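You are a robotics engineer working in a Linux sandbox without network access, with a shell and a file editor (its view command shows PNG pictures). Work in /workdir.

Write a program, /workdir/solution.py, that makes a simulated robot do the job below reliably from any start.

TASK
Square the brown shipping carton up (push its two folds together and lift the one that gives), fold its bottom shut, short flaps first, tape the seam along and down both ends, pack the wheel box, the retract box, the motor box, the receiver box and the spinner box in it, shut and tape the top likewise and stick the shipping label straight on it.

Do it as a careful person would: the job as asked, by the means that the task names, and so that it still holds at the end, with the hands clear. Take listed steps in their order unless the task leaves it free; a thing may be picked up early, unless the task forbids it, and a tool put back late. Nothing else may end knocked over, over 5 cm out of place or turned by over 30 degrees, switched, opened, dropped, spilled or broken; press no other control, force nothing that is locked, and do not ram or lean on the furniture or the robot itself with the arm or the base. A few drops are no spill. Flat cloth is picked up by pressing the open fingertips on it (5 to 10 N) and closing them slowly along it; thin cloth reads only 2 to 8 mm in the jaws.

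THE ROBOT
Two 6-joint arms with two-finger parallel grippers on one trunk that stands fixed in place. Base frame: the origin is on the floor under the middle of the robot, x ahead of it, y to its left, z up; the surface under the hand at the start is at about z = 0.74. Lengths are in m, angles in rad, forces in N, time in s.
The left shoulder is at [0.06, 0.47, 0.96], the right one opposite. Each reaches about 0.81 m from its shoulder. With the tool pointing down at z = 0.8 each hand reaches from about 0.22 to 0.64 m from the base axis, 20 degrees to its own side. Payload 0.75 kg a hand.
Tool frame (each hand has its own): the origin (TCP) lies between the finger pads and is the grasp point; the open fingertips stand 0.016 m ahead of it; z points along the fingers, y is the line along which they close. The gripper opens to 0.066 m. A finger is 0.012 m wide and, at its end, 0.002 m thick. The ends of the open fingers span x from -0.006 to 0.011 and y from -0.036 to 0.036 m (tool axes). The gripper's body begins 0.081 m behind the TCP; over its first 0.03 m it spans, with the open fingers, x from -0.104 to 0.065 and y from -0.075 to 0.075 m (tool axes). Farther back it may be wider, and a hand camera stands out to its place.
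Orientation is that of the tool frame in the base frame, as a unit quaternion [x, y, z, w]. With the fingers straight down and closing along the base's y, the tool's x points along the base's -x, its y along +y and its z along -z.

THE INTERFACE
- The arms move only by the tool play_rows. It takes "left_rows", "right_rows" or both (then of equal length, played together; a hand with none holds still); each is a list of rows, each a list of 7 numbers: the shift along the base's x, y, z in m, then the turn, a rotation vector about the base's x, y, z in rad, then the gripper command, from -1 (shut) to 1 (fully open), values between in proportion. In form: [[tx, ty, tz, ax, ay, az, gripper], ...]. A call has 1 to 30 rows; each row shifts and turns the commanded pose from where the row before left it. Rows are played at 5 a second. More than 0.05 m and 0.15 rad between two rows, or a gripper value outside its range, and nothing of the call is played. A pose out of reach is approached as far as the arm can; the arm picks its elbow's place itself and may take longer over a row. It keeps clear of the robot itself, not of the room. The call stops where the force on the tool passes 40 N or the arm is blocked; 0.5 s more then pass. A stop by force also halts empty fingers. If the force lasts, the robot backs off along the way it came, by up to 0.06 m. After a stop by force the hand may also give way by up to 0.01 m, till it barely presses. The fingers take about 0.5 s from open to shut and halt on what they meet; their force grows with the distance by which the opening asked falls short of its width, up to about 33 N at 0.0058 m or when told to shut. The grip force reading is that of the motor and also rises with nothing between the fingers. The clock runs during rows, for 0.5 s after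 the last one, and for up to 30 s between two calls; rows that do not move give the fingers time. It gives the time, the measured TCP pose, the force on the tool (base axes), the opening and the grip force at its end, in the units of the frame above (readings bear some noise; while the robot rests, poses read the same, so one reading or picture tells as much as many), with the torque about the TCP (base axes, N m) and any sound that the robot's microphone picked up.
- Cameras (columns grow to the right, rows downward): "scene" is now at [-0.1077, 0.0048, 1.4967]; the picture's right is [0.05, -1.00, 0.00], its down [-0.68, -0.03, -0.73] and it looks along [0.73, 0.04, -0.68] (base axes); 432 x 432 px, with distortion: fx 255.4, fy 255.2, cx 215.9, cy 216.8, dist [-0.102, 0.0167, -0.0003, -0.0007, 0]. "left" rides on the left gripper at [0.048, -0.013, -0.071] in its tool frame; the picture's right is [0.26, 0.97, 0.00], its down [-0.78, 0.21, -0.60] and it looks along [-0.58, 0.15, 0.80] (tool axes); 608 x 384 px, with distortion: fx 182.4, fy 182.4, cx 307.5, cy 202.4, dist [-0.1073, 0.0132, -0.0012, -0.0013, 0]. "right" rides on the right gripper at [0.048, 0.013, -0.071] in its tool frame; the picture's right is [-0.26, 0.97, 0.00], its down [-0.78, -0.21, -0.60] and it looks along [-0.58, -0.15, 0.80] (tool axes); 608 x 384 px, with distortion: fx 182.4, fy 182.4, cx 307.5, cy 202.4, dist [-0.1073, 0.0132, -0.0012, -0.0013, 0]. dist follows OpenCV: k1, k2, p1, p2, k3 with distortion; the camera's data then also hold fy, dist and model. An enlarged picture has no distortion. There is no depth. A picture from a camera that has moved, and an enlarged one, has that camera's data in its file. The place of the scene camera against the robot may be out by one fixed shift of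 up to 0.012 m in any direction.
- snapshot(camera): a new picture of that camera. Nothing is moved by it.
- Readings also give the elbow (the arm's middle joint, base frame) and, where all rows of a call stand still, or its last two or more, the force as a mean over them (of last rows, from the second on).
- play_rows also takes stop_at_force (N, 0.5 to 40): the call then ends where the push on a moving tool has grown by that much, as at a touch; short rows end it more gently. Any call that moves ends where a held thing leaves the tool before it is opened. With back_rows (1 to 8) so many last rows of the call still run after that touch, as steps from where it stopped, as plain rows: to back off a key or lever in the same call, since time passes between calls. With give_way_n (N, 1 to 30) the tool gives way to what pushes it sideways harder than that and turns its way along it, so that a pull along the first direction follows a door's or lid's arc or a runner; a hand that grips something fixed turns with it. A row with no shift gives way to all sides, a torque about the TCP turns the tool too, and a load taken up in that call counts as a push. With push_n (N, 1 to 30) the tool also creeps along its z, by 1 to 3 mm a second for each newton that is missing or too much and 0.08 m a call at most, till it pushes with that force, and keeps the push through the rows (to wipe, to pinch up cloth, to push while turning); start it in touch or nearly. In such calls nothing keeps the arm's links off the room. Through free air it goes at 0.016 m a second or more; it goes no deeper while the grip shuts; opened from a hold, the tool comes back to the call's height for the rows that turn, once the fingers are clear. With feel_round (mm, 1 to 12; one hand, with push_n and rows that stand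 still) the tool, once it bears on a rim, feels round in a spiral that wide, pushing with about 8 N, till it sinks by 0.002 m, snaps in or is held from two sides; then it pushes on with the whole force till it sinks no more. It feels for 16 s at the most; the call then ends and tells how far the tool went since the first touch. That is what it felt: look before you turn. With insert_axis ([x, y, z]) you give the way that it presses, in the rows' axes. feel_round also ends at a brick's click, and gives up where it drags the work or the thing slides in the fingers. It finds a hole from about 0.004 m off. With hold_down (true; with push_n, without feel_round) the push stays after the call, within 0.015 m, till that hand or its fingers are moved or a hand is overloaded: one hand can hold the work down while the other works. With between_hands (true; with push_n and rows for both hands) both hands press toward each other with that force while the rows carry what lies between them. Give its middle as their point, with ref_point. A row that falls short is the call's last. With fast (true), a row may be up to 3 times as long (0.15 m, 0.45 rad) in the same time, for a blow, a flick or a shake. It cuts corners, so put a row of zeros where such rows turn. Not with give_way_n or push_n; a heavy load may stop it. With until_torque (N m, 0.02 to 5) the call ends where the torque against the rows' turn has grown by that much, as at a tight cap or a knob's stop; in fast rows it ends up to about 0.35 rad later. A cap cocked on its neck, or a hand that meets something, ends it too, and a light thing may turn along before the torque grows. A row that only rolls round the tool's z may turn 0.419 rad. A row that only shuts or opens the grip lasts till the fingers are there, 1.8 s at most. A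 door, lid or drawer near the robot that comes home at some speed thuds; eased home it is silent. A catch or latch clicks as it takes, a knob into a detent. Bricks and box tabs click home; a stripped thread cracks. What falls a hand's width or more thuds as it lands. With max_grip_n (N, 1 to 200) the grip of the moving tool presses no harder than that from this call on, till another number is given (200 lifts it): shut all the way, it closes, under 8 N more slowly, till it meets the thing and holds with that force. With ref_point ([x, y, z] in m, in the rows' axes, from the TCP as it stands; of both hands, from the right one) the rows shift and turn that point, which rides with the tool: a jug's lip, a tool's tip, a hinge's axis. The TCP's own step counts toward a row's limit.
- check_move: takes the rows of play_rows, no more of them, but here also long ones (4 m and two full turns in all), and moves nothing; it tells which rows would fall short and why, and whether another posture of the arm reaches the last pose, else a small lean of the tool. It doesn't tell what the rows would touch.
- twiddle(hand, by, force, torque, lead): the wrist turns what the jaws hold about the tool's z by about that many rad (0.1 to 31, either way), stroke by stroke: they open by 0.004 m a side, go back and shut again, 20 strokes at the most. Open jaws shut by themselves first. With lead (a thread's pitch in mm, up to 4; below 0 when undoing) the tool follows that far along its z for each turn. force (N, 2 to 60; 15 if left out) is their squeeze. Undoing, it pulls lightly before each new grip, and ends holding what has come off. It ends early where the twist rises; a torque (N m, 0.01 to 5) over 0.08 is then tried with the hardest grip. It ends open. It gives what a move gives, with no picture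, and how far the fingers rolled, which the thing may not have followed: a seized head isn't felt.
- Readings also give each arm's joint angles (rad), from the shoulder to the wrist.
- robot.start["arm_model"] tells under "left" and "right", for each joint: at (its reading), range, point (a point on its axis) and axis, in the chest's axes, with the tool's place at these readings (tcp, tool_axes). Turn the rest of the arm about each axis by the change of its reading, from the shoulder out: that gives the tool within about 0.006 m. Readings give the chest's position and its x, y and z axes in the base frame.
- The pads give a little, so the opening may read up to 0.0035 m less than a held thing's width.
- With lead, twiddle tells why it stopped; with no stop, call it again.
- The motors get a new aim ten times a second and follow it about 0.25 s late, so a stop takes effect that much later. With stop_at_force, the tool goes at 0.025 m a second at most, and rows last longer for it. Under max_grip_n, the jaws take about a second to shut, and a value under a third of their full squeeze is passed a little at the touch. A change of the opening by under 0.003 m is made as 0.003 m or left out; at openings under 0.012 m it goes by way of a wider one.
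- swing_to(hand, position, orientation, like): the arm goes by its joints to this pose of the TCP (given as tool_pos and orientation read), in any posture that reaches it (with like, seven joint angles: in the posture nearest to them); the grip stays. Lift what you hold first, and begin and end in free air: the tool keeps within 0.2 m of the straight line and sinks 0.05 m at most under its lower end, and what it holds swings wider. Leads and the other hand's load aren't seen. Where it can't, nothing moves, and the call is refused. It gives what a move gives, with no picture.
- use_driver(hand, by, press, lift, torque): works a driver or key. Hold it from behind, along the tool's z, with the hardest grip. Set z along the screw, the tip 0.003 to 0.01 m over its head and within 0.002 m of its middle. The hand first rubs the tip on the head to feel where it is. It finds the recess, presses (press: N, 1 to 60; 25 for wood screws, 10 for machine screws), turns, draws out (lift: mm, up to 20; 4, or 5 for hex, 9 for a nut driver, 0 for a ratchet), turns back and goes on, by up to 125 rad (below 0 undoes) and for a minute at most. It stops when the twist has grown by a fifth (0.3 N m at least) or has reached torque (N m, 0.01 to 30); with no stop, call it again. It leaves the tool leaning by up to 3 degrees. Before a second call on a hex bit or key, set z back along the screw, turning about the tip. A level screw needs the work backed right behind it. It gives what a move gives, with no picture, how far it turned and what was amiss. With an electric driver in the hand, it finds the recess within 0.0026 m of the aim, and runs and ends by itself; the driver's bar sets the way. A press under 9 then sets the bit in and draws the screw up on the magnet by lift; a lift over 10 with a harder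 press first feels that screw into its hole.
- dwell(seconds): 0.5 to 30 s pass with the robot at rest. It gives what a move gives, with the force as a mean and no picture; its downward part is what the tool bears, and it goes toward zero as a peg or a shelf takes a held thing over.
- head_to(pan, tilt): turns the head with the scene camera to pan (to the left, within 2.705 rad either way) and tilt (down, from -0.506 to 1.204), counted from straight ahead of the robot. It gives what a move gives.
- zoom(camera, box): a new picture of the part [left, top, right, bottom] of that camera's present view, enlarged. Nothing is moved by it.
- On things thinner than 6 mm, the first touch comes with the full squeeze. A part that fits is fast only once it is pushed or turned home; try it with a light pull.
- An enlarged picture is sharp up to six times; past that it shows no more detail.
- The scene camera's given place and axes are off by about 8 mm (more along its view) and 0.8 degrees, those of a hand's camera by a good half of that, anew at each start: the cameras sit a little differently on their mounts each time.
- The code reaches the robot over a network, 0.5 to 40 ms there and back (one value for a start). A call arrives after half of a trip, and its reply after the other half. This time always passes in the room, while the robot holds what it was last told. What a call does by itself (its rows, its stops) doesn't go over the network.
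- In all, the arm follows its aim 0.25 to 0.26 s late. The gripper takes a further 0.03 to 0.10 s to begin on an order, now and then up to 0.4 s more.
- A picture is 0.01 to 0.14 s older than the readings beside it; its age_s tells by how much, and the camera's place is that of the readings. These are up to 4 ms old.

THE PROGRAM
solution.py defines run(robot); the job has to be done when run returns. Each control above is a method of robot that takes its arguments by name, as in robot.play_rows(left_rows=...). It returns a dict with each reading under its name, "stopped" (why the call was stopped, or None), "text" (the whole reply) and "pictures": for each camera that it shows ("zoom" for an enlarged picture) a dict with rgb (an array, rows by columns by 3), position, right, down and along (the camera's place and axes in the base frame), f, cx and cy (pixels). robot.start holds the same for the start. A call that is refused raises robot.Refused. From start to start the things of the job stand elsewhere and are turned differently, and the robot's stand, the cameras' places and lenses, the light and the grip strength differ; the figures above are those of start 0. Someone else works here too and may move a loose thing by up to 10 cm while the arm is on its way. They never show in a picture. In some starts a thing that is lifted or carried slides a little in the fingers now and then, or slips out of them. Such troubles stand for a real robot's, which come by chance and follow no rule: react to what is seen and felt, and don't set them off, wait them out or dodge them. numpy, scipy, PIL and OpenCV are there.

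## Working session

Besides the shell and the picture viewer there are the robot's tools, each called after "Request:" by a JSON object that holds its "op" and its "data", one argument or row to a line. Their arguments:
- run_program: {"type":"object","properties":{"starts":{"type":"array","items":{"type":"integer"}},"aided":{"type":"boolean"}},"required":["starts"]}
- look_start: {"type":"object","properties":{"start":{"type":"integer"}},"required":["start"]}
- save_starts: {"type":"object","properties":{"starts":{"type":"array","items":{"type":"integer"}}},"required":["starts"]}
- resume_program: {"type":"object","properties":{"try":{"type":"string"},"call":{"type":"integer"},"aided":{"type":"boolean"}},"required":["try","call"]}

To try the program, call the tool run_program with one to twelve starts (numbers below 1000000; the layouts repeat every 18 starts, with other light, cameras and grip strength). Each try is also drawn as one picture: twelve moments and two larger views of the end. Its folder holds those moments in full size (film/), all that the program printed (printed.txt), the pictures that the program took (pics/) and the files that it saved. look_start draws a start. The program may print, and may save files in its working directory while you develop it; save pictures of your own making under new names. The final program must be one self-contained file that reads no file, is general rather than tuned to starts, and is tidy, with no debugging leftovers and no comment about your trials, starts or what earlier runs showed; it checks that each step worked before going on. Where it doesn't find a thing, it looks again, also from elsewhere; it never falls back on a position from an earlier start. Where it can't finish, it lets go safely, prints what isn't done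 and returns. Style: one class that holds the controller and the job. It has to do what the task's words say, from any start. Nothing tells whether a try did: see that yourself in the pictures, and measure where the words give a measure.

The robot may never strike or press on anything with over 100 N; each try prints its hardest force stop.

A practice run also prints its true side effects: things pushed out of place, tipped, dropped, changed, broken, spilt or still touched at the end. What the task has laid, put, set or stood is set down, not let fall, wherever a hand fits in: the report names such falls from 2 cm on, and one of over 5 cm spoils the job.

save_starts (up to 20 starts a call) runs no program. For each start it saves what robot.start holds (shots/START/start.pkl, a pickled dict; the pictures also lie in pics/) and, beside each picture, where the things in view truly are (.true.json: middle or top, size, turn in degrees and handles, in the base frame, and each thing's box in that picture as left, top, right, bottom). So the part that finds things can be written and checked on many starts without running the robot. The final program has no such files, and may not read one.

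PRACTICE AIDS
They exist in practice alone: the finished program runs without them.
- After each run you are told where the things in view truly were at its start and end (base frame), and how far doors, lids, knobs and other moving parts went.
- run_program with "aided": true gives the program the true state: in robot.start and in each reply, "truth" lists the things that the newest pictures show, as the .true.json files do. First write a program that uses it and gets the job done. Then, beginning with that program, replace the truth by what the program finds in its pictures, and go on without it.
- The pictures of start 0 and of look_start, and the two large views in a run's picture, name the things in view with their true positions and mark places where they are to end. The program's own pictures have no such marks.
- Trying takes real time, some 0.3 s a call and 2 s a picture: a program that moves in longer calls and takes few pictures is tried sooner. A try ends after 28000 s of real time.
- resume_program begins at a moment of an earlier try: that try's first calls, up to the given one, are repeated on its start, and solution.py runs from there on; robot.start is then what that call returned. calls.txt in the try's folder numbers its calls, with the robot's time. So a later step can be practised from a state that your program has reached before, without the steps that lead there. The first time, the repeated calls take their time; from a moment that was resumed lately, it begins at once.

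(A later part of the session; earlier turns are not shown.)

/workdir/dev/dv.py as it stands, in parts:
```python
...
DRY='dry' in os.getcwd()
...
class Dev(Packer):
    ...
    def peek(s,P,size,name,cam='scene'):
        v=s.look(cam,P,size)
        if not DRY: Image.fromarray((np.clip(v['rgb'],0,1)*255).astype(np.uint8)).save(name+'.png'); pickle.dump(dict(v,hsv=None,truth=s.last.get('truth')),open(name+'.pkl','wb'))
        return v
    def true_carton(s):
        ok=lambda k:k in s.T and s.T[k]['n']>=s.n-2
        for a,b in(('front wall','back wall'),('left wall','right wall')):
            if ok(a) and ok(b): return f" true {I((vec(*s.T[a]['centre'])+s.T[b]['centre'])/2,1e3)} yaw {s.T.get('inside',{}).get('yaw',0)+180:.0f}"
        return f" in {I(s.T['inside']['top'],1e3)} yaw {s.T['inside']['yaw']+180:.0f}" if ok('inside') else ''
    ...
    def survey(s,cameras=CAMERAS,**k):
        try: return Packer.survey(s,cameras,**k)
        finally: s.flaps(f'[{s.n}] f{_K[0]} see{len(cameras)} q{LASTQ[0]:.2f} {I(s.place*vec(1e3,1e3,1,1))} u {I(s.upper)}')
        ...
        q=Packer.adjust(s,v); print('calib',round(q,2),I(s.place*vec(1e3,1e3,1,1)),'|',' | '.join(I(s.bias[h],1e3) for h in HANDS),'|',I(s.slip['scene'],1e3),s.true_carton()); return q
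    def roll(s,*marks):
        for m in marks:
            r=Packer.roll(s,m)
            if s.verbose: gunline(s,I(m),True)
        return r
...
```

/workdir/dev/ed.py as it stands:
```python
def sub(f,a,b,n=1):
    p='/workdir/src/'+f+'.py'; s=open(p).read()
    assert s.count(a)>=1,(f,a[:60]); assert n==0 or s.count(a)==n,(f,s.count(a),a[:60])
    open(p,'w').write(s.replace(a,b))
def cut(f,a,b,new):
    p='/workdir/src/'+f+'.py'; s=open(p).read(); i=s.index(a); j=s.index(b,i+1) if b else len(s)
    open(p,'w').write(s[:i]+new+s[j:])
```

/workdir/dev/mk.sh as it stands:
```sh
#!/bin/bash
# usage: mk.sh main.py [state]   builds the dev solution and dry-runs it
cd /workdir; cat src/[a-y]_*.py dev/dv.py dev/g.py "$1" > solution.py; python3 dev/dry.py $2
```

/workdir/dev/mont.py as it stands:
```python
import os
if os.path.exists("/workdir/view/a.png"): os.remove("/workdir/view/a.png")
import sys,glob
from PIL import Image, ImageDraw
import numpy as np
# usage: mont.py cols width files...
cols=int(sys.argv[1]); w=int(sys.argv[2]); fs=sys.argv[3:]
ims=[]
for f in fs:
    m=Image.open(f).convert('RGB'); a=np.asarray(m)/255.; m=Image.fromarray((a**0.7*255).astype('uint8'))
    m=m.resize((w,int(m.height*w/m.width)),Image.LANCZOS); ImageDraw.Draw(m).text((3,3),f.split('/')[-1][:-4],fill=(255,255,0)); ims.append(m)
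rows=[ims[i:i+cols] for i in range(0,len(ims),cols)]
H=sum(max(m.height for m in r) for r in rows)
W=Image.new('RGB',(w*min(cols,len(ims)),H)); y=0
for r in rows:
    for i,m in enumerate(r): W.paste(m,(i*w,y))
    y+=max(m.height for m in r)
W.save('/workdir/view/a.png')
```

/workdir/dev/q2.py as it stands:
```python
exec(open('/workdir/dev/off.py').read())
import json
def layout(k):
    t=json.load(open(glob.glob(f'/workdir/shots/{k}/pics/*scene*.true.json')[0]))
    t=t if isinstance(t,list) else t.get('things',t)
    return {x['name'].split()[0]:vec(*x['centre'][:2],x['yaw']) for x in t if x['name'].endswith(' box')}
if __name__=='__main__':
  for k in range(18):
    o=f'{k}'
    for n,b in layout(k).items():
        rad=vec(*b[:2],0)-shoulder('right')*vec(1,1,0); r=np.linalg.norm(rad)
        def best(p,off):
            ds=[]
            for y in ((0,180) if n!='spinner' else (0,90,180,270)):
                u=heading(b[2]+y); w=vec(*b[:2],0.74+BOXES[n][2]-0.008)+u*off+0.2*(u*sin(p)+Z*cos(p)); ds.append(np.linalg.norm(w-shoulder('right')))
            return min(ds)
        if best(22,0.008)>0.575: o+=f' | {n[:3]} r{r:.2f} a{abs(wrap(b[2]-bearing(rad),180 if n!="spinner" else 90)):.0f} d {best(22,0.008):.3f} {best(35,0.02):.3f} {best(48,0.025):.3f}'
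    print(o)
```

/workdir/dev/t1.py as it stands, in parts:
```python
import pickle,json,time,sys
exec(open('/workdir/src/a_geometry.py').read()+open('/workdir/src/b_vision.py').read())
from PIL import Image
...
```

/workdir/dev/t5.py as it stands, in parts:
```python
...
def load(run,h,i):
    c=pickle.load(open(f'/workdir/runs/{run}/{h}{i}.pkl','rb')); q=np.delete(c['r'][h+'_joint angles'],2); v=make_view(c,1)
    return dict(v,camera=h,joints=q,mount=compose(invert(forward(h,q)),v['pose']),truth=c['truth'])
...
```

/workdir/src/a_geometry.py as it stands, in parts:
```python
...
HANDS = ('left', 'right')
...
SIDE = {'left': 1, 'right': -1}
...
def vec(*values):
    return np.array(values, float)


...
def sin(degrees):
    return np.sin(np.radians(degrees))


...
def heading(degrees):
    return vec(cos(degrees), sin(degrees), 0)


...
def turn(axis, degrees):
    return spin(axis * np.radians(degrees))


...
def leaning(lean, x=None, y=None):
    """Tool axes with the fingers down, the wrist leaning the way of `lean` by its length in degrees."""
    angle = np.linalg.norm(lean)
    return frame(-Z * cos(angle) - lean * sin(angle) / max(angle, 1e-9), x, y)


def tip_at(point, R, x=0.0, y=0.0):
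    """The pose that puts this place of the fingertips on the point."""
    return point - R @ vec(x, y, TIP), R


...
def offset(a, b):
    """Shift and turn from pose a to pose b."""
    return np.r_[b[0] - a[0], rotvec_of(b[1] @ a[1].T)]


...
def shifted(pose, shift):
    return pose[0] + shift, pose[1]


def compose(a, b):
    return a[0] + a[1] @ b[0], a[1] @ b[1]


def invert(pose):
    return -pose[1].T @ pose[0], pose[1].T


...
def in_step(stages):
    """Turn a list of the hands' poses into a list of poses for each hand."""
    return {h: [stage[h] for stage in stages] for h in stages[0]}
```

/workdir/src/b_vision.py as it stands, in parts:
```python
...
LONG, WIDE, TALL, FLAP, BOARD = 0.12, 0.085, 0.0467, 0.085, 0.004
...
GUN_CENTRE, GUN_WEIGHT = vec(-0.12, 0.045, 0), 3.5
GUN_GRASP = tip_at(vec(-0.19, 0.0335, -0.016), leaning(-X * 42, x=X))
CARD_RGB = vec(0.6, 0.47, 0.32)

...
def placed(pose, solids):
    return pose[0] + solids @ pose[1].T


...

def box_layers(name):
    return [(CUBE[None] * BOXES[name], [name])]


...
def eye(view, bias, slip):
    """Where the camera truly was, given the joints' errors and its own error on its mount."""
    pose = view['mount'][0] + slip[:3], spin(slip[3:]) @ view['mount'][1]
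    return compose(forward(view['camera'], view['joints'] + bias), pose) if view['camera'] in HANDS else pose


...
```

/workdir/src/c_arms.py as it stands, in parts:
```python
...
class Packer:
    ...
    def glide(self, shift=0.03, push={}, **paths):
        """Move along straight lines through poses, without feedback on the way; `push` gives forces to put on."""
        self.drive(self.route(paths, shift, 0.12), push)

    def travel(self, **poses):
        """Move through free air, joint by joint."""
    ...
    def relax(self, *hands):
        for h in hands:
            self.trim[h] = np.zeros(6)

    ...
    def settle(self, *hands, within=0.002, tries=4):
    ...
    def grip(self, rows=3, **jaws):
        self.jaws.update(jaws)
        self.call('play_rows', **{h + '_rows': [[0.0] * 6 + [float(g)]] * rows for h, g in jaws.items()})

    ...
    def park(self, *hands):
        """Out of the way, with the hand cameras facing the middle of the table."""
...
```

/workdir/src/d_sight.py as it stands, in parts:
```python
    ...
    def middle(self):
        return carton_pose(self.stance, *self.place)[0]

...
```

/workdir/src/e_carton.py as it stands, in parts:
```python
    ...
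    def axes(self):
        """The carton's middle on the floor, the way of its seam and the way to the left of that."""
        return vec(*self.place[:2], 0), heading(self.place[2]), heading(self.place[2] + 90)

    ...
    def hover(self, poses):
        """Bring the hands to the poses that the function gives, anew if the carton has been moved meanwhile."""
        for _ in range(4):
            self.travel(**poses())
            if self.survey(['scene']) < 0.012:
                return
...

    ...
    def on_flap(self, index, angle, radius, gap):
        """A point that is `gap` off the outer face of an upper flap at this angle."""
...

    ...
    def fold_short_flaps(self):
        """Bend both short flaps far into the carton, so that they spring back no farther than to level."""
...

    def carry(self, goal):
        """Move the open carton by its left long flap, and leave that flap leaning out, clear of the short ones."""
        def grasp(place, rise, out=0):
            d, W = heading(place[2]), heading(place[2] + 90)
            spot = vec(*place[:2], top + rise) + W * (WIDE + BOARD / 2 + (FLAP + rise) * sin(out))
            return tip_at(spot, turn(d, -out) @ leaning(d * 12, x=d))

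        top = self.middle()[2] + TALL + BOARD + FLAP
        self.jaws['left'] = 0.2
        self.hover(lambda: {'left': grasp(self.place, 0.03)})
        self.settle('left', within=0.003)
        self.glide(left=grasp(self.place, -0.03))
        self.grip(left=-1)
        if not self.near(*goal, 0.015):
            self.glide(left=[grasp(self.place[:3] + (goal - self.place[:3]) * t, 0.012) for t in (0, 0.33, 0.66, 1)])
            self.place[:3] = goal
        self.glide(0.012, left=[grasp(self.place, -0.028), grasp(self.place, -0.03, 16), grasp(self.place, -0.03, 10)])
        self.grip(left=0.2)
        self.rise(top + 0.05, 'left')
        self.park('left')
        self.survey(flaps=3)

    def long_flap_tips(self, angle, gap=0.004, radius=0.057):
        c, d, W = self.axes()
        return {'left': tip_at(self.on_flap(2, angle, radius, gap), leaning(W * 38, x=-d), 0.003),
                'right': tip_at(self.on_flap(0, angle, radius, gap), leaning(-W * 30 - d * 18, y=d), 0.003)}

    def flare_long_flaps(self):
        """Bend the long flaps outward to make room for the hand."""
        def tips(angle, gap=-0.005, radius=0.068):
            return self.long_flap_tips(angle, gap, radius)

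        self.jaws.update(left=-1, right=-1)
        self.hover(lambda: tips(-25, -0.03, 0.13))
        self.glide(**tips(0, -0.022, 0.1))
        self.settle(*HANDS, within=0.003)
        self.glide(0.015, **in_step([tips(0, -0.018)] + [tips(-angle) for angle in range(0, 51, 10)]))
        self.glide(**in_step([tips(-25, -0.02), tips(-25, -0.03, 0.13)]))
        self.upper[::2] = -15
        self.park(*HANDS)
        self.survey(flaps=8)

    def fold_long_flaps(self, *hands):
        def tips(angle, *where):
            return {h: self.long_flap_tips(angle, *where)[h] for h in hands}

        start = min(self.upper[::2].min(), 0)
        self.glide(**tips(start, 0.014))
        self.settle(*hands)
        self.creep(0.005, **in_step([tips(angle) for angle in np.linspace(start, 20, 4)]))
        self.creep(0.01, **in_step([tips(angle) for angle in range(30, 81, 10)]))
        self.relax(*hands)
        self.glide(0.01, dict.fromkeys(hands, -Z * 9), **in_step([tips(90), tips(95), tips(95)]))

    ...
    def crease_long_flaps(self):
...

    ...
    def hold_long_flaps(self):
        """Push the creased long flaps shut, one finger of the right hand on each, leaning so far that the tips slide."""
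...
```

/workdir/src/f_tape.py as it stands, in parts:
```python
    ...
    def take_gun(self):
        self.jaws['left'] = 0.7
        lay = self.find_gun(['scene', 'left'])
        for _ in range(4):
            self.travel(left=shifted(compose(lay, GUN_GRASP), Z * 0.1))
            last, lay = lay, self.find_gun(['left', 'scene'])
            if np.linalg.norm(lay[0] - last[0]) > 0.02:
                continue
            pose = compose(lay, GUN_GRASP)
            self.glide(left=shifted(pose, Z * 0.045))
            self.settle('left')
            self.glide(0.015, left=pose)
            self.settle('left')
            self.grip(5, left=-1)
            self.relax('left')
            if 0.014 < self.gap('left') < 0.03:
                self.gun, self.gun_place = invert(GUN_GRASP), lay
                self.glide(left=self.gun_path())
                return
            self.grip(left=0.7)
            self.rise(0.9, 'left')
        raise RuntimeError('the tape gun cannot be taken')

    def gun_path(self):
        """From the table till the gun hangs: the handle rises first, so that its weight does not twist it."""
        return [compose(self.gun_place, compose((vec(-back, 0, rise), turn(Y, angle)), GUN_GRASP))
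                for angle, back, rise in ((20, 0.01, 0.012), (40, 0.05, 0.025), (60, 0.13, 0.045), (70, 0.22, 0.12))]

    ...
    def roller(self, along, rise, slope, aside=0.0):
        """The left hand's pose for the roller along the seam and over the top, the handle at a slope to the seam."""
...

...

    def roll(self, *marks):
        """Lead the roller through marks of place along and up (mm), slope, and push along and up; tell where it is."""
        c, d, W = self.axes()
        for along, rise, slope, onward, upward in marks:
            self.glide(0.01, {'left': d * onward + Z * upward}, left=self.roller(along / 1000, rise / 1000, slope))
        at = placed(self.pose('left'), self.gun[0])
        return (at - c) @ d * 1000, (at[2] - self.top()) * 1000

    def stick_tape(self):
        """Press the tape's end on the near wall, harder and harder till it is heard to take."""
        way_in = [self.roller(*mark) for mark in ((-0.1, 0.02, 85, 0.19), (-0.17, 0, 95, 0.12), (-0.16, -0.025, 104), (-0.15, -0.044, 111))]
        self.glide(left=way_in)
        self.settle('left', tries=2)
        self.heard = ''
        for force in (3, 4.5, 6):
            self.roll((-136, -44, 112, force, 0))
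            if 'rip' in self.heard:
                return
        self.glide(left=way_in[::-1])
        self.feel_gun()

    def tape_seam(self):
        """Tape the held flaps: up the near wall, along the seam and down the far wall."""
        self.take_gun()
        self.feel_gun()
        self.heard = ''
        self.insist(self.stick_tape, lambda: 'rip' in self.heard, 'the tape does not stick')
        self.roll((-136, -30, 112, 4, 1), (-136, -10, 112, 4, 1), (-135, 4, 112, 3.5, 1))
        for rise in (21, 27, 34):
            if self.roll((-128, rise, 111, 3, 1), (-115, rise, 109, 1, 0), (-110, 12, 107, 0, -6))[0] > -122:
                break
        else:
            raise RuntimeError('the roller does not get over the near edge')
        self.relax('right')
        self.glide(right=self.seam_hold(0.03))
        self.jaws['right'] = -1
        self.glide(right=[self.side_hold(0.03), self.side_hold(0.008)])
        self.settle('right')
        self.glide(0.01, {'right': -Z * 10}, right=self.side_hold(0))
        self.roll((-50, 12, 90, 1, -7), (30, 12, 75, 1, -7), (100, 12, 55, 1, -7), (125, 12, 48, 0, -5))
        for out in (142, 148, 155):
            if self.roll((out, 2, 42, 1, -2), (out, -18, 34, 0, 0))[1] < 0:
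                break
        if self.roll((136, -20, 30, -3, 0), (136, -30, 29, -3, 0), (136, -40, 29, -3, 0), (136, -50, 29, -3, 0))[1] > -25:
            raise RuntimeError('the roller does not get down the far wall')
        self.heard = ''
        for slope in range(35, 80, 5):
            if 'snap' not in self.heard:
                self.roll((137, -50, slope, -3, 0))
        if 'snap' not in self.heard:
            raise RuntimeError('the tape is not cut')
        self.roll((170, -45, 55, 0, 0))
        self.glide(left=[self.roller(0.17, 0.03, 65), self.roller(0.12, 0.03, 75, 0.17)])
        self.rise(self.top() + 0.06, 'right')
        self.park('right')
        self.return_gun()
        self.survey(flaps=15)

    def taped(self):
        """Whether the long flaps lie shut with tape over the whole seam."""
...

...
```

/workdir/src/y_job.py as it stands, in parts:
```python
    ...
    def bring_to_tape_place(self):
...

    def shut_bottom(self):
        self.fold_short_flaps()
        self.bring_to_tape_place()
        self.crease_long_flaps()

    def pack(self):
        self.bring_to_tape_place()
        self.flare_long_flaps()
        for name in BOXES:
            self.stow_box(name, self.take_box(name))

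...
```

View /workdir/runs/075_start0/film.png

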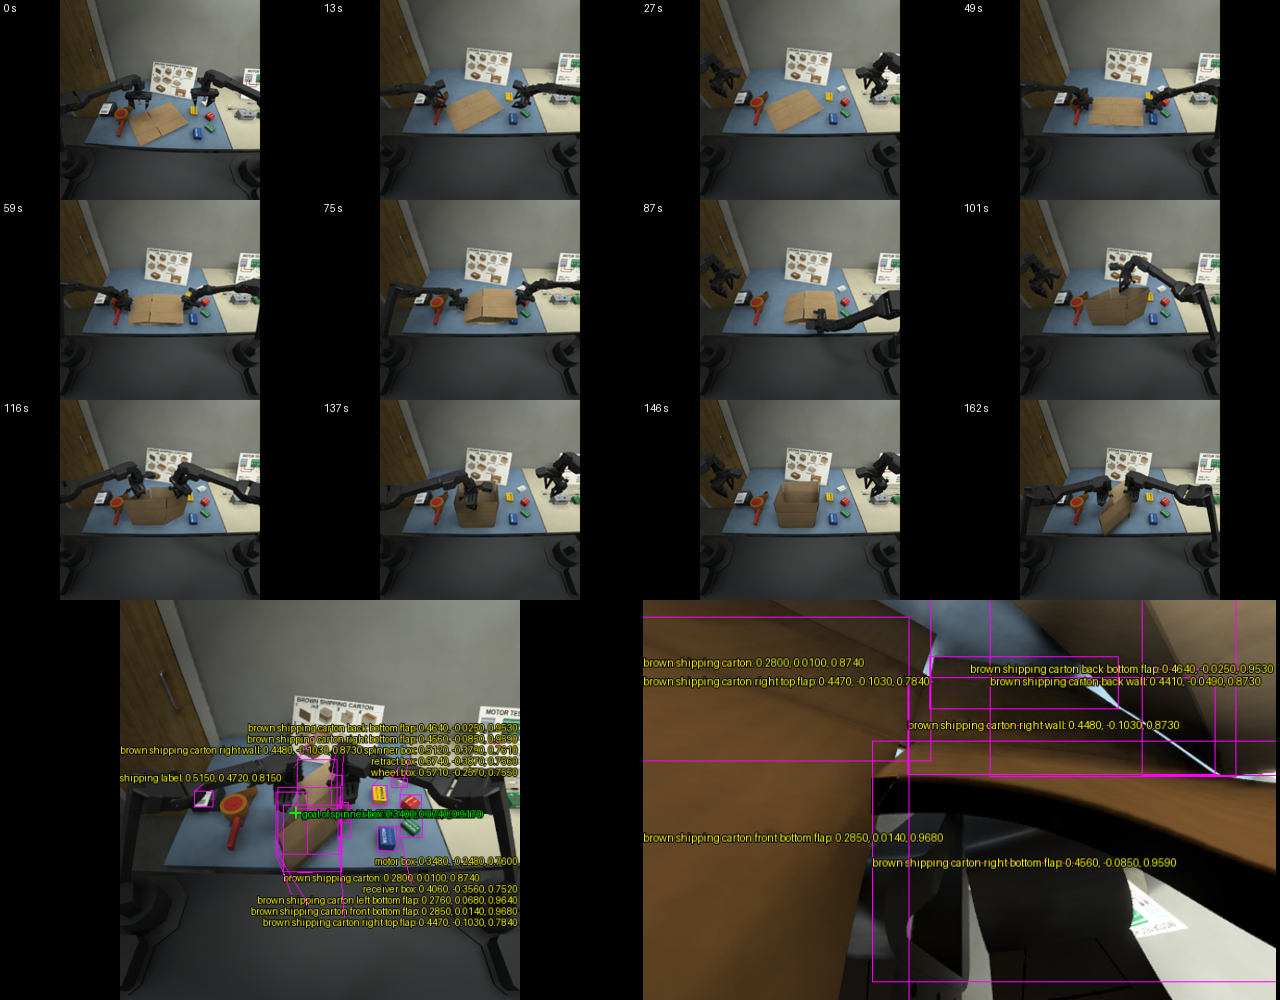

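```bash
cd /workdir; ls runs/077_start8 runs/077_start8/pics | head -70 | tr '\n' ' '; python3 dev/mont.py 3 420 runs/076_start3/end.png runs/077_start8/end.png runs/077_start8/fit003.jpg
```

```text
runs/077_start8: calls.txt end.pkl end.png film film.png fit001.jpg fit002.jpg fit003.jpg fit004.jpg log2.pkl pics printed.txt solution.py  runs/077_start8/pics: 196_zoom.json 196_zoom.png 197_scene.json 197_scene.png 198_zoom.json 198_zoom.png 200_left.json 200_left.png 201_zoom.json 201_zoom.png 212_scene.json 212_scene.png 214_scene.json 214_scene.png 215_scene.json 215_scene.png 217_zoom.json 217_zoom.png 218_scene.json 218_scene.png 223_scene.json 223_scene.png 225_scene.json 225_scene.png 227_scene.json 227_scene.png 229_scene.json 229_scene.png 231_scene.json 231_scene.png 233_scene.json 233_scene.png 235_scene.json 235_scene.png 237_scene.json 237_scene.png 247_scene.json 247_scene.png 249_scene.json 249_scene.png 251_scene.json 251_scene.png 253_scene.json 253_scene.png 255_scene.json 255_scene.png 257_scene.json 257_scene.png 259_scene.json 259_scene.png 261_scene.json 261_scene.png 263_scene.json 263_scene.png 
```

View /workdir/view/a.png

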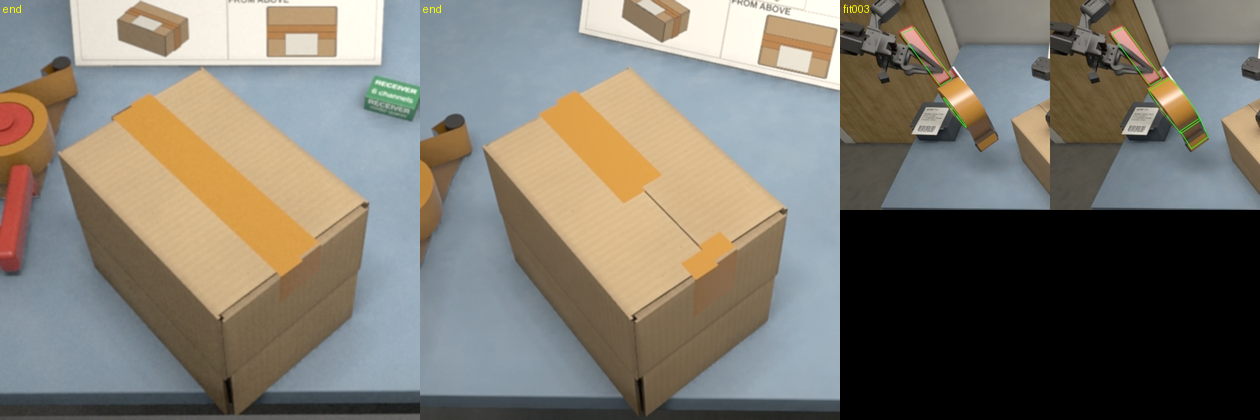

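```bash
cd /workdir; python3 - <<'E'
import json,glob
for k in range(18):
    T={}
    for f in glob.glob(f'shots/{k}/**/*.true.json',recursive=True):
        d=json.load(open(f)); d=d if isinstance(d,list) else d.get('things',d.get('truth'))
        for t in d: T[t['name']]=t
    g=T.get('red tape gun'); l=T.get('shipping label')
    print(k,g and (g['centre'],g['yaw']), l and (l['centre'],l['yaw']))
E
grep -v '^ *$' runs/074_start12/printed.txt | tail -12 | cut -c1-250; cat dev/dry.py | head -60
```

```text
0 ([0.454, 0.33, 0.769], 0.0) ([0.515, 0.472, 0.815], -88.0)
1 ([0.467, 0.309, 0.769], 3.0) ([0.458, 0.476, 0.815], -93.0)
2 ([0.482, 0.319, 0.769], 2.0) ([0.592, 0.473, 0.815], -93.0)
3 ([0.53, 0.314, 0.769], 2.0) ([0.563, 0.472, 0.815], -92.0)
4 ([0.446, 0.317, 0.769], 5.0) ([0.48, 0.471, 0.815], -86.0)
5 ([0.454, 0.33, 0.769], 0.0) ([0.52, 0.465, 0.815], -90.0)
6 ([0.433, 0.332, 0.769], 0.0) ([0.43, 0.477, 0.815], -94.0)
7 ([0.425, 0.32, 0.769], 0.0) ([0.536, 0.469, 0.815], -88.0)
8 None ([0.503, 0.481, 0.815], -91.0)
9 ([0.478, 0.315, 0.769], 0.0) ([0.439, 0.478, 0.815], -97.0)
10 ([0.43, 0.32, 0.769], -1.0) ([0.492, 0.468, 0.815], -87.0)
11 None ([0.564, 0.481, 0.815], -92.0)
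12 None ([0.42, 0.465, 0.815], -90.0)
13 ([0.479, 0.321, 0.769], 1.0) ([0.603, 0.473, 0.815], -88.0)
14 ([0.449, 0.364, 0.769], 2.0) ([0.461, 0.518, 0.815], -89.0)
15 ([0.453, 0.331, 0.769], 0.0) ([0.52, 0.465, 0.815], -90.0)
16 ([0.395, 0.316, 0.769], 5.0) ([0.419, 0.468, 0.815], -91.0)
17 ([0.454, 0.33, 0.769], 0.0) ([0.52, 0.465, 0.815], -90.0)
    ~~~~~~^^
  File "solution.py", line 1202, in hold_and_tape
    self.tape_seam()
    ~~~~~~~~~~~~~~^^
  File "solution.py", line 1577, in g
    r=f(s,*a,**k); s.v['k']=s.v.get('k',0)+1
  File "solution.py", line 1157, in tape_seam
    self.take_gun()
    ~~~~~~~~~~~~~^^
  File "solution.py", line 1088, in take_gun
    raise RuntimeError('the tape gun cannot be taken')
RuntimeError: the tape gun cannot be taken
# kinematic dry run of solution.py: ideal tracking, static truth
import sys,runpy,pickle,numpy as np,os
sys.path.insert(0,'/workdir/dev'); import base
from scipy.spatial.transform import Rotation as Rot
from scipy.spatial import cKDTree
os.makedirs('/tmp/dry_start5',exist_ok=True); os.chdir('/tmp/dry_start5')
G=runpy.run_path('/workdir/solution.py'); ik,fk,margin=base.ik,base.fk,base.margin
class Mock:
    Refused=RuntimeError
    def __init__(m,path):
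        st=pickle.load(open('/workdir/shots/5/start.pkl','rb')); m.pics=st['pictures']; m.r={k:v for k,v in st.items()}; d={}
        if path: d=pickle.load(open('/workdir/runs/'+path+'.state','rb')); m.r.update(d.get('r',d.get('now')))
        globals()['d0']=d; m.start=dict(m.r); m.n=d.get('n',0); m.worst=(9,0)
        m.aim=d.get('aim') or {h:(np.array(m.r[h+'_tool_pos']),Rot.from_quat(m.r[h+'_orientation']).as_matrix()) for h in('left','right')}
    def rep(m,**k): m.n+=1; return dict(m.r,text='',stopped=None,**k)
    def put(m,h,p,R,near=None):
        m.aim[h]=p,R
        q=np.delete(m.r[h+'_joint angles'],2) if near is None else near; c=ik(h,p,R)
        if not c: P('DRY unreachable',m.n,h,p); return
        q2=min(c,key=lambda x:np.abs(x-q).sum())
        if margin(q2)<0.03 or (near is None and np.abs(q2-q).max()>0.7): P('DRY',m.n,h,'q',q.round(2),q2.round(2))
        m.r[h+'_joint angles']=list(np.insert(q2,2,0)); m.r[h+'_tool_pos']=list(p); m.r[h+'_orientation']=list(Rot.from_matrix(R).as_quat())
    def check(m):
        Q={h:base.armpts(h,np.delete(m.r[h+'_joint angles'],2)+(d0.get('bias') or {h:0})[h],m.r[h+'_finger_gap']) for h in('left','right')}
        d=cKDTree(Q['left']).query(Q['right'])[0].min()
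        if d<0.025 and (m.worst[0]>d+0.005 or m.worst[1]<m.n-3): P('DRY near',m.n,round(d,3)); m.worst=(d,m.n)
    def play_rows(m,**k):
        for i in range(30):
            for h,r in [(h,k[h+'_rows'][i]) for h in('left','right') if len(k.get(h+'_rows',[]))>i]:
                if np.linalg.norm(r[:3])>0.05 or np.linalg.norm(r[3:6])>0.15: P('DRY long row',m.n,h,np.round(r,3))
                m.put(h,m.aim[h][0]+r[:3],Rot.from_rotvec(r[3:6]).as_matrix()@m.aim[h][1])
                m.r[h+'_finger_gap']=max(0.004,(r[6]+1)*0.033)
                m.check()
        return m.rep()
    def swing_to(m,hand,position,orientation,like): m.put(hand,np.array(position),Rot.from_quat(orientation).as_matrix(),np.delete(like,2)); return m.rep()
    def snapshot(m,camera): return dict(m.rep(),pictures={camera:m.pics[camera]})
    def zoom(m,camera,box): return dict(m.rep(),pictures={'zoom':m.pics[camera]})
    def __getattr__(m,n): return lambda **k:m.rep()
import builtins; P=builtins.print
builtins.print=lambda *a,**k: P(*a,**k) if a and str(a[0]).startswith('DRY') else None
m=Mock(sys.argv[1] if len(sys.argv)>1 else None); G['main'].__globals__['learn_off']=True
G['Packer'].learn_load=lambda s,h:None
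G['run'](m); P('dry ok',m.n)
```

```bash
cd /workdir; grep -v '^ *$' runs/074_start12/printed.txt | sed -n '/SAVED 09/,$p' | grep -v '^ *[~^]*$\|^  File\|^    [a-z]' | head -20 | cut -c1-260; ls runs/074_start12/pics | tail -12 | tr '\n' ' '; ls view | tr '\n' ' '; grep -n "def armpts" -A22 dev/base.py
```

```text
SAVED 09hold 167 t 206
  <173 play_rows> left hand OOR: row 2 (row 2: the arm would meet the robot's body; short by 0.019 m and 0.0 rad)
  <174 play_rows> left hand OOR: row 1 (row 1: the arm would meet the robot's body; short by 0.008 m and 0.07 rad)
  <175 play_rows> left hand OOR: row 1 (row 1: the arm would meet the robot's body; short by 0.009 m and 0.017 rad)
  <176 play_rows> left hand OOR: row 1 (row 1: the arm would meet the robot's body; short by 0.009 m and 0.017 rad)
  <178 play_rows> left hand OOR: row 1 (row 1: the arm would meet the robot's body; short by 0.011 m and 0.017 rad)
  <227 play_rows> left hand OOR: row 2 (row 2: the arm would meet the robot's body; short by 0.003 m and 0.017 rad)
RuntimeError: the tape gun cannot be taken
213_left.json 213_left.png 214_zoom.json 214_zoom.png 230_left.json 230_left.png 231_zoom.json 231_zoom.png 247_left.json 247_left.png 248_zoom.json 248_zoom.png a.png starts0.png starts1.png 239:def armpts(h,q,gap=0.0):
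240-    p,R,el,w=fk(h,q); F=np.vstack([boxpts((-0.006-k*0.2,0.011+k*0.2),(sg*gap/2-0.003-k*0.3*(sg<0),sg*gap/2+0.003+k*0.3*(sg>0)),(0.016-k,0.0161-k)) for sg in(-1,1) for k in np.arange(0,0.1,0.015)])
241-    u=unit(el-w); a=unit(np.cross(u,Z)); b=np.cross(u,a)
242-    C=np.array([w+u*t+0.03*(a*np.cos(f)+b*np.sin(f)) for t in np.arange(0,0.31,0.02) for f in np.arange(8)*np.pi/4])
243-    return np.vstack([p+np.vstack([GRIP,F])@R.T,C])
```

```bash
cd /workdir; python3 - <<'E'
exec(open('dev/ed.py').read())
sub('b_vision',"GUN_GRASP = tip_at(vec(-0.19, 0.0335, -0.016), leaning(-X * 42, x=X))\n","GUN_PINCH = vec(-0.19, 0.0335, -0.016)\n")
sub('b_vision','''def box_layers(name):''','''def gun_grasp(lay):
    """The hand's pose on the gun that lies thus, leaning back as far as the trunk leaves room."""
    lean = np.interp(placed(lay, GUN_PINCH)[0], [0.275, 0.34], [22, 42])
    return tip_at(GUN_PINCH, leaning(-X * lean, x=X))


def box_layers(name):''')
sub('f_tape','compose(lay, GUN_GRASP)','compose(lay, gun_grasp(lay))',2)
sub('f_tape','invert(GUN_GRASP), lay','invert(gun_grasp(lay)), lay')
cut('f_tape','        return [compose(self.gun_place, compose((vec(-back','        self.relax(\'left\')\n        self.travel(left=self.gun_path','''        p, R = self.gun_place
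        return [compose((p + vec((x - p[0]) * share, 0, rise), R @ turn(Y, angle)), gun_grasp(self.gun_place))
                for angle, x, share, rise in ((20, 0.57, 0.4, 0.012), (40, 0.535, 0.8, 0.025), (60, 0.465, 1, 0.045), (70, 0.375, 1, 0.12))]

    def return_gun(self):
        pose = compose(self.gun_place, gun_grasp(self.gun_place))
''')
cut('f_tape','    def roll(self','    def stick_tape','''    def roller_place(self):
        """How far the roller is along the seam and over the top, in mm."""
        c, d, W = self.axes()
        at = placed(self.pose('left'), self.gun[0]) - c
        return vec(at @ d, at[2] - self.top()) * 1000

    def roll(self, *marks, bearing_on=None):
        """Lead the roller through marks of place along and up (mm), slope, and push along and up.

        Where it bears on a wall (0) or on the top (1), that part of its place is taken as felt, so that the push is true.
        """
        d = self.axes()[1]
        for *place, slope, onward, upward in marks:
            if bearing_on is not None:
                place[bearing_on] += np.clip(self.roller_place() - place, -20, 20)[bearing_on]
            self.glide(0.01, {'left': d * onward + Z * upward}, left=self.roller(*vec(*place) / 1000, slope))
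        return self.roller_place()

''')
cut('f_tape','        for force in (3, 4.5, 6):','            if \'rip\' in self.heard:','''        for bearing_on in (None, 0, 0):
            self.roll((-136, -44, 112, 3, 0), bearing_on=bearing_on)
''')
sub('f_tape',"self.roll((-136, -30, 112, 4, 1), (-136, -10, 112, 4, 1), (-135, 4, 112, 3.5, 1))","self.roll((-136, -30, 112, 3, 1), (-136, -10, 112, 3, 1), (-135, 4, 112, 2.5, 1), bearing_on=0)")
sub('f_tape',"(-110, 12, 107, 0, -6))","(-110, 12, 107, 0, -8))")
sub('f_tape',"        self.roll((-50, 12, 90, 1, -7), (30, 12, 75, 1, -7), (100, 12, 55, 1, -7), (125, 12, 48, 0, -5))\n",
"""        self.roll((-100, 12, 104, 0, -7), (-50, 12, 90, 1, -7), (30, 12, 75, 1, -7), (95, 12, 56, 1, -7), bearing_on=1)
        self.roll((125, 12, 48, 0, -6))
""")
cut('f_tape',"        if self.roll((136, -20, 30, -3, 0)","        self.roll((170, -45","""        self.roll((136, -20, 30, -3, 0))
        if self.roll(*[(136, rise, 29, -2.5, 0) for rise in (-22, -30, -40, -50)], bearing_on=0)[1] > -25:
            raise RuntimeError('the roller does not get down the far wall')
        self.heard, wall = '', self.roller_place()[0]
        for slope in range(35, 80, 5):
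            if 'snap' not in self.heard:
                self.roll((wall, -50, slope, -2, 0))
""")
cut('e_carton','    def flare_long_flaps','    def fold_long_flaps','''    def flare_long_flaps(self, most):
        """Bend the long flaps outward; they keep about half of that angle."""
        def tips(angle, gap=-0.008, radius=0.068):
            c, d, W = self.axes()
            return {h: tip_at(self.on_flap(1 + side, angle, radius, gap) - d * 0.03, leaning((d * 32 - W * 7) * side, y=d))
                    for h, side in SIDE.items()}

        self.jaws.update(left=-1, right=-1)
        self.hover(lambda: tips(0, -0.025, 0.125))
        self.settle(*HANDS, within=0.003)
        self.glide(0.015, **in_step([tips(0, -0.022)] + [tips(-angle) for angle in range(0, most + 1, 10)]))
        self.glide(**in_step([tips(-most / 2, -0.02), tips(-most / 2, -0.03, 0.13)]))
        self.upper[::2] = -most / 3
        self.park(*HANDS)
        self.survey(shear=3, flaps=8)

''')
cut('e_carton','    def carry','    def long_flap_tips','''    def carry(self, goal):
        """Move the open carton by its left long flap."""
        def grasp(place, rise):
            d, W, out = heading(place[2]), heading(place[2] + 90), -self.upper[2]
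            spot = vec(*place[:2], top + rise) + W * (WIDE + BOARD / 2 + (FLAP - 0.015) * sin(out))
            return tip_at(spot, leaning(d * 12, x=d))

        top = self.middle()[2] + TALL + BOARD + FLAP
        self.jaws['left'] = 0.2
        self.hover(lambda: {'left': grasp(self.place, 0.03)})
        self.settle('left', within=0.003)
        self.glide(left=grasp(self.place, -0.03))
        self.grip(left=-1)
        self.glide(left=[grasp(self.place[:3] + (goal - self.place[:3]) * t, 0.012) for t in (0, 0.33, 0.66, 1)])
        self.place[:3] = goal
        self.glide(0.012, left=grasp(self.place, -0.028))
        self.grip(left=0.2)
        self.rise(top + 0.05, 'left')
        self.park('left')
        self.survey(flaps=3)

''')
sub('y_job',"        self.flare_long_flaps()\n","        self.flare_long_flaps(50)\n")
sub('y_job',"    def shut_bottom(self):\n","    def shut_bottom(self):\n        self.flare_long_flaps(30)\n")
s=open('dev/dv.py').read().replace('''    def roll(s,*marks):
        for m in marks:
            r=Packer.roll(s,m)''','''    def roll(s,*marks,**k):
        for m in marks:
            r=Packer.roll(s,m,**k)''');open('dev/dv.py','w').write(s)
E
cat > dev/n4.py <<'E'
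def main(robot,S):
    k=int(os.environ.get('K',0)) if DRY else int(os.getcwd().split('start')[-1])
    if k==0:
        s=Dev(robot,'074_start0/05twist',105); S.append(s)
        s.flare_long_flaps(30); s.fold_short_flaps(); s.bring_to_tape_place(); s.crease_long_flaps(); s.hold_long_flaps()
    else:
        s=Dev(robot,f'074_start{k}/09hold',168); S.append(s); s.verbose=True
        if DRY: Dev.find_gun=lambda s,c:(vec(0.4955,0.28,0.769),np.eye(3))
        if k==12 and not DRY:
          for x in (0.26,0.28,0.30,0.32,0.335):
            o=''
            for lean in (12,17,22,27,32,37,42):
                p=tip_at(vec(x,0.313,0.753),leaning(-X*lean,x=X)); a=shifted(p,Z*0.15)
                r=robot.check_move(left_rows=[[*map(float,offset(s.aim['left'],a)),1.0],[0,0,-0.15,0,0,0,1.0]])['text']
                o+=f" {lean}:{'B' if 'body' in r else 'x' if 'short' in r and 'no row' not in r else '.'}"
            print(x,o)
          print(r[:300])
        s.tape_seam(); s.peek(s.middle(),0.4,'end'); print(s.taped())
E
bash dev/mk.sh dev/m8.py; K=12 bash dev/mk.sh dev/n4.py 074_start12/09hold; K=0 bash dev/mk.sh dev/n4.py 074_start0/05twist
```

```text
DRY near 91 0.021
DRY 154 left q [ 0.62  0.3   2.41 -1.85  0.37 -0.75] [ 0.58  0.19  2.34 -1.03  0.31 -1.62]
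DRY 192 left q [ 0.58  0.18  2.34 -0.99  0.32 -1.66] [ 0.62  0.27  2.41 -1.77  0.36 -0.84]
DRY near 240 0.021
DRY 414 left q [ 0.62  0.3   2.41 -1.85  0.37 -0.75] [ 0.58  0.19  2.34 -1.03  0.31 -1.62]
DRY 452 left q [ 0.58  0.18  2.34 -0.99  0.32 -1.66] [ 0.62  0.27  2.41 -1.77  0.36 -0.84]
dry ok 499
DRY 171 left q [ 0.88  0.29  2.64 -1.98  0.46 -0.4 ] [ 0.77  0.14  2.56 -1.28  0.33 -1.24]
DRY 171 left q [ 0.77  0.14  2.56 -1.28  0.33 -1.24] [ 0.67  0.07  2.44 -0.54  0.42 -2.06]
DRY 230 left q [ 0.67  0.06  2.44 -0.52  0.44 -2.08] [ 0.77  0.11  2.55 -1.17  0.35 -1.34]
DRY 230 left q [ 0.77  0.11  2.55 -1.17  0.35 -1.34] [ 0.88  0.22  2.64 -1.86  0.45 -0.53]
dry ok 240
DRY near 107 0.021
dry ok 166
```

```bash
cd /workdir; python3 - <<'E'
exec(open('dev/ed.py').read())
sub('e_carton','''            return {h: tip_at(self.on_flap(1 + side, angle, radius, gap) - d * 0.03, leaning((d * 32 - W * 7) * side, y=d))
                    for h, side in SIDE.items()}''','''            return {'left': tip_at(self.on_flap(2, angle, radius, gap) - d * 0.025, leaning(d * 32, y=d)),
                    'right': tip_at(self.on_flap(0, angle, radius, gap) - d * 0.03, leaning(W * 6 - d * 32, y=d))}''')
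E
bash dev/mk.sh dev/m8.py | grep -v 'left q'; K=0 bash dev/mk.sh dev/n4.py 074_start0/05twist
```

```text
dry ok 499
dry ok 166
```

Request:
{"op": "resume_program", "data": {
  "try": "074_start0",
  "call": 105,
  "aided": true
}}

```text
start 0: the program ran to its end; ended at 158 s after 20 calls; force stops 1, the hardest at 48 N; side effects: spares carton front bottom is still touched; spares carton left bottom is still touched; spares carton right bottom is still touched; picture: runs/078_start0/film.png
truly, at the start (base frame, m): wheel box middle [0.574, -0.255, 0.755], turned 174.0 degrees; brown shipping carton inside top [0.382, 0.096, 0.828], turned -59.0 degrees; retract box middle [0.674, -0.387, 0.756], turned 120.0 degrees; motor box middle [0.35, -0.248, 0.76], turned -6.0 degrees; receiver box middle [0.406, -0.356, 0.752], turned 38.0 degrees; spinner box middle [0.512, -0.379, 0.761], turned -54.0 degrees; shipping label middle [0.515, 0.472, 0.815], turned -88.0 degrees; brown shipping carton left wall middle [0.402, 0.149, 0.749], turned to 2.0 degrees (shut 90.0, open 0.0); brown shipping carton left bottom flap middle [0.325, 0.102, 0.749], turned to 0.0 degrees (shut 90.0, open 0.0); brown shipping carton left top flap middle [0.479, 0.195, 0.749], turned to 0.0 degrees (shut 90.0, open 0.0); brown shipping carton front bottom flap middle [0.339, 0.07, 0.742], turned to 0.0 degrees (shut 90.0, open 0.0); brown shipping carton front top flap middle [0.501, 0.167, 0.742], turned to 0.0 degrees (shut 90.0, open 0.0); red tape gun middle [0.454, 0.33, 0.769], turned 0.0 degrees; brown shipping carton back bottom flap middle [0.427, -0.076, 0.752], turned to 0.0 degrees (shut 90.0, open 0.0); brown shipping carton back wall middle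 [0.507, -0.027, 0.752], turned to 178.0 degrees (shut 90.0, open 0.0); brown shipping carton back top flap middle [0.588, 0.021, 0.752], turned to 0.0 degrees (shut 90.0, open 0.0)
truly, at the end (base frame, m): brown shipping carton middle [0.29, 0.008, 0.877], turned -18.0 degrees; wheel box middle [0.571, -0.257, 0.755], turned 175.0 degrees; brown shipping carton inside top [0.316, 0.091, 0.922], turned -18.0 degrees; retract box middle [0.674, -0.387, 0.756], turned 120.0 degrees; motor box middle [0.348, -0.248, 0.76], turned -5.0 degrees; receiver box middle [0.406, -0.356, 0.752], turned 38.0 degrees; spinner box middle [0.512, -0.379, 0.761], turned -54.0 degrees; shipping label middle [0.515, 0.472, 0.815], turned -88.0 degrees; brown shipping carton left bottom flap middle [0.258, 0.065, 0.966], turned to 6.0 degrees (shut 90.0, open 0.0); brown shipping carton left wall middle [0.258, 0.069, 0.877], turned to 31.5 degrees (shut 90.0, open 0.0); brown shipping carton front bottom flap middle [0.288, 0.004, 0.97], turned to -5.8 degrees (shut 90.0, open 0.0); brown shipping carton right wall middle [0.488, -0.008, 0.878], turned to 31.5 degrees (shut 90.0, open 0.0); brown shipping carton right bottom flap middle [0.486, -0.003, 0.968], turned to 5.9 degrees (shut 90.0, open 0.0); brown shipping carton back wall middle [0.456, 0.053, 0.878], turned to 148.5 degrees (shut 90.0, open 0.0); brown shipping carton back bottom flap middle [0.457, 0.059, 0.971], turned to -8.9 degrees (shut 90.0, open 0.0); brown shipping carton left top flap middle [0.258, 0.07, 0.787], turned to -1.2 degrees (shut 90.0, open 0.0)
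truly, parts that move: brown shipping carton left wall turns from 90 (shut) to 0 (open) degrees: 2 at the start, 2 to 86.6 on the way, 31.5 at the end; brown shipping carton left bottom flap turns from 90 (shut) to 0 (open) degrees: 0 at the start, 0 to 6 on the way, 6 at the end; brown shipping carton left top flap turns from 90 (shut) to 0 (open) degrees: 0 at the start, -1.3 to 0 on the way, -1.2 at the end; brown shipping carton front bottom flap turns from 90 (shut) to 0 (open) degrees: 0 at the start, -5.8 to 0.3 on the way, -5.8 at the end; brown shipping carton front top flap turns from 90 (shut) to 0 (open) degrees: 0 at the start, 0 to 1.6 on the way, 1.6 at the end; brown shipping carton back bottom flap turns from 90 (shut) to 0 (open) degrees: 0 at the start, -9.9 to 0 on the way, -8.9 at the end; brown shipping carton back wall turns from 90 (shut) to 0 (open) degrees: 178 at the start, 93.4 to 178 on the way, 148.5 at the end; brown shipping carton back top flap turns from 90 (shut) to 0 (open) degrees: 0 at the start, 0 to 0.6 on the way, 0.6 at the end
```

Request:
{"op": "resume_program", "data": {
  "try": "074_start12",
  "call": 167,
  "aided": true
}}

```text
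start 12: the program ran to its end; ended at 268 s after 101 calls; force stops 0; side effects: spares carton back bottom is still touched; spares carton front bottom is still touched; picture: runs/079_start12/film.png
truly, at the start (base frame, m): wheel box middle [0.387, -0.462, 0.755], turned -27.0 degrees; brown shipping carton inside top [0.29, 0.105, 0.828], turned -90.0 degrees; retract box middle [0.231, -0.355, 0.756], turned 2.0 degrees; motor box middle [0.498, -0.326, 0.76], turned -81.0 degrees; receiver box middle [0.389, -0.304, 0.752], turned -64.0 degrees; spinner box middle [0.539, -0.421, 0.761], turned -114.0 degrees; shipping label middle [0.42, 0.465, 0.815], turned -90.0 degrees; brown shipping carton right top flap middle [0.425, -0.1, 0.745], turned to -0.0 degrees (shut 90.0, open 0.0); brown shipping carton right wall middle [0.335, -0.1, 0.745], turned to 2.0 degrees (shut 90.0, open 0.0); brown shipping carton back top flap middle [0.429, -0.065, 0.752], turned to 0.0 degrees (shut 90.0, open 0.0); brown shipping carton back wall middle [0.335, -0.065, 0.752], turned to 178.0 degrees (shut 90.0, open 0.0); brown shipping carton front bottom flap middle [0.241, 0.105, 0.742], turned to 0.0 degrees (shut 90.0, open 0.0); brown shipping carton left bottom flap middle [0.245, 0.14, 0.749], turned to 0.0 degrees (shut 90.0, open 0.0); brown shipping carton left wall middle [0.335, 0.14, 0.749], turned to 2.0 degrees (shut 90.0, open 0.0); brown shipping carton back bottom flap middle [0.241, -0.065, 0.752], turned to 0.0 degrees (shut 90.0, open 0.0); brown shipping carton left top flap middle [0.425, 0.14, 0.749], turned to 0.0 degrees (shut 90.0, open 0.0)
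truly, at the end (base frame, m): brown shipping carton middle [0.307, 0.128, 0.876], turned -140.0 degrees; wheel box middle [0.387, -0.462, 0.755], turned -27.0 degrees; brown shipping carton inside top [0.362, 0.061, 0.921], turned -140.0 degrees; retract box middle [0.231, -0.355, 0.756], turned 2.0 degrees; motor box middle [0.498, -0.326, 0.76], turned -81.0 degrees; receiver box middle [0.389, -0.304, 0.752], turned -64.0 degrees; shipping label middle [0.42, 0.465, 0.815], turned -90.0 degrees; brown shipping carton back bottom flap middle [0.391, 0.028, 0.927], turned to 90.5 degrees (shut 90.0, open 0.0); brown shipping carton front bottom flap middle [0.334, 0.095, 0.927], turned to 90.0 degrees (shut 90.0, open 0.0); brown shipping carton left bottom flap middle [0.424, 0.112, 0.921], turned to 93.4 degrees (shut 90.0, open 0.0); brown shipping carton right bottom flap middle [0.302, 0.012, 0.921], turned to 93.0 degrees (shut 90.0, open 0.0); brown shipping carton back wall middle [0.419, -0.005, 0.876], turned to 89.5 degrees (shut 90.0, open 0.0); brown shipping carton left wall middle [0.457, 0.139, 0.876], turned to 90.5 degrees (shut 90.0, open 0.0); brown shipping carton right wall middle [0.269, -0.016, 0.876], turned to 90.5 degrees (shut 90.0, open 0.0); brown shipping carton left top flap middle [0.457, 0.14, 0.786], turned to -1.2 degrees (shut 90.0, open 0.0); brown shipping carton front top flap middle [0.307, 0.127, 0.783], turned to 1.3 degrees (shut 90.0, open 0.0)
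truly, parts that move: brown shipping carton right top flap turns from 90 (shut) to 0 (open) degrees: -0 at the start, -0 to 1.2 on the way, 0.7 at the end; brown shipping carton right wall turns from 90 (shut) to 0 (open) degrees: 2 at the start, 2 to 95.4 on the way, 90.5 at the end; brown shipping carton back top flap turns from 90 (shut) to 0 (open) degrees: 0 at the start, -1.4 to 2.1 on the way, 1 at the end; brown shipping carton back wall turns from 90 (shut) to 0 (open) degrees: 178 at the start, 84.6 to 178 on the way, 89.5 at the end; brown shipping carton front bottom flap turns from 90 (shut) to 0 (open) degrees: 0 at the start, -3.4 to 90.4 on the way, 90 at the end; brown shipping carton left bottom flap turns from 90 (shut) to 0 (open) degrees: 0 at the start, -0.5 to 172 on the way, 93.4 at the end; brown shipping carton left wall turns from 90 (shut) to 0 (open) degrees: 2 at the start, 2 to 95.4 on the way, 90.5 at the end; brown shipping carton back bottom flap turns from 90 (shut) to 0 (open) degrees: 0 at the start, -15.1 to 90.5 on the way, 90.5 at the end
```

Request:
{"op": "resume_program", "data": {
  "try": "074_start8",
  "call": 168,
  "aided": true
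}}

```text
start 8: the program ran to its end; ended at 298 s after 86 calls; force stops 0; side effects: none; picture: runs/080_start8/film.png
truly, at the start (base frame, m): wheel box middle [0.393, -0.329, 0.755], turned 15.0 degrees; brown shipping carton inside top [0.389, 0.078, 0.828], turned -99.0 degrees; retract box middle [0.613, -0.299, 0.756], turned 174.0 degrees; motor box middle [0.297, -0.268, 0.76], turned -97.0 degrees; receiver box middle [0.302, -0.389, 0.752], turned 87.0 degrees; spinner box middle [0.411, -0.425, 0.761], turned 113.0 degrees; shipping label middle [0.503, 0.481, 0.815], turned -91.0 degrees; brown shipping carton right wall middle [0.402, -0.131, 0.745], turned to 2.0 degrees (shut 90.0, open 0.0); brown shipping carton back wall middle [0.408, -0.096, 0.752], turned to 178.0 degrees (shut 90.0, open 0.0); brown shipping carton right bottom flap middle [0.314, -0.117, 0.745], turned to -0.0 degrees (shut 90.0, open 0.0); brown shipping carton back top flap middle [0.501, -0.11, 0.752], turned to 0.0 degrees (shut 90.0, open 0.0); brown shipping carton left bottom flap middle [0.35, 0.12, 0.749], turned to 0.0 degrees (shut 90.0, open 0.0); brown shipping carton front bottom flap middle [0.341, 0.086, 0.742], turned to 0.0 degrees (shut 90.0, open 0.0); brown shipping carton back bottom flap middle [0.315, -0.082, 0.752], turned to 0.0 degrees (shut 90.0, open 0.0); brown shipping carton left wall middle [0.439, 0.106, 0.749], turned to 2.0 degrees (shut 90.0, open 0.0); brown shipping carton left top flap middle [0.528, 0.093, 0.749], turned to 0.0 degrees (shut 90.0, open 0.0)
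truly, at the end (base frame, m): brown shipping carton middle [0.315, 0.118, 0.876], turned -141.0 degrees; wheel box middle [0.393, -0.329, 0.755], turned 15.0 degrees; brown shipping carton inside top [0.37, 0.05, 0.921], turned -141.0 degrees; retract box middle [0.613, -0.299, 0.756], turned 174.0 degrees; motor box middle [0.297, -0.268, 0.76], turned -97.0 degrees; receiver box middle [0.302, -0.389, 0.752], turned 87.0 degrees; spinner box middle [0.411, -0.425, 0.761], turned 113.0 degrees; shipping label middle [0.503, 0.481, 0.815], turned -91.0 degrees; red tape gun middle [0.426, 0.326, 0.769], turned 0.0 degrees; brown shipping carton front bottom flap middle [0.342, 0.084, 0.927], turned to 90.3 degrees (shut 90.0, open 0.0); brown shipping carton left bottom flap middle [0.434, 0.101, 0.921], turned to 92.8 degrees (shut 90.0, open 0.0); brown shipping carton left wall middle [0.466, 0.129, 0.876], turned to 91.7 degrees (shut 90.0, open 0.0); label feeder middle [0.529, 0.481, 0.777], turned -91.0 degrees; brown shipping carton front top flap middle [0.316, 0.117, 0.783], turned to 1.4 degrees (shut 90.0, open 0.0); brown shipping carton back bottom flap middle [0.401, 0.02, 0.927], turned to 90.3 degrees (shut 90.0, open 0.0); brown shipping carton left top flap middle [0.467, 0.129, 0.787], turned to -1.2 degrees (shut 90.0, open 0.0)
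truly, parts that move: brown shipping carton right wall turns from 90 (shut) to 0 (open) degrees: 2 at the start, 2 to 91.8 on the way, 91.7 at the end; brown shipping carton back wall turns from 90 (shut) to 0 (open) degrees: 178 at the start, 88.2 to 178 on the way, 88.3 at the end; brown shipping carton right bottom flap turns from 90 (shut) to 0 (open) degrees: -0 at the start, -0 to 93.2 on the way, 93.1 at the end; brown shipping carton back top flap turns from 90 (shut) to 0 (open) degrees: 0 at the start, 0 to 0 on the way, 0 at the end; brown shipping carton left bottom flap turns from 90 (shut) to 0 (open) degrees: 0 at the start, 0 to 92.9 on the way, 92.8 at the end; brown shipping carton front bottom flap turns from 90 (shut) to 0 (open) degrees: 0 at the start, 0 to 90.4 on the way, 90.3 at the end; brown shipping carton back bottom flap turns from 90 (shut) to 0 (open) degrees: 0 at the start, 0 to 90.4 on the way, 90.3 at the end; brown shipping carton left wall turns from 90 (shut) to 0 (open) degrees: 2 at the start, 2 to 91.8 on the way, 91.7 at the end
```

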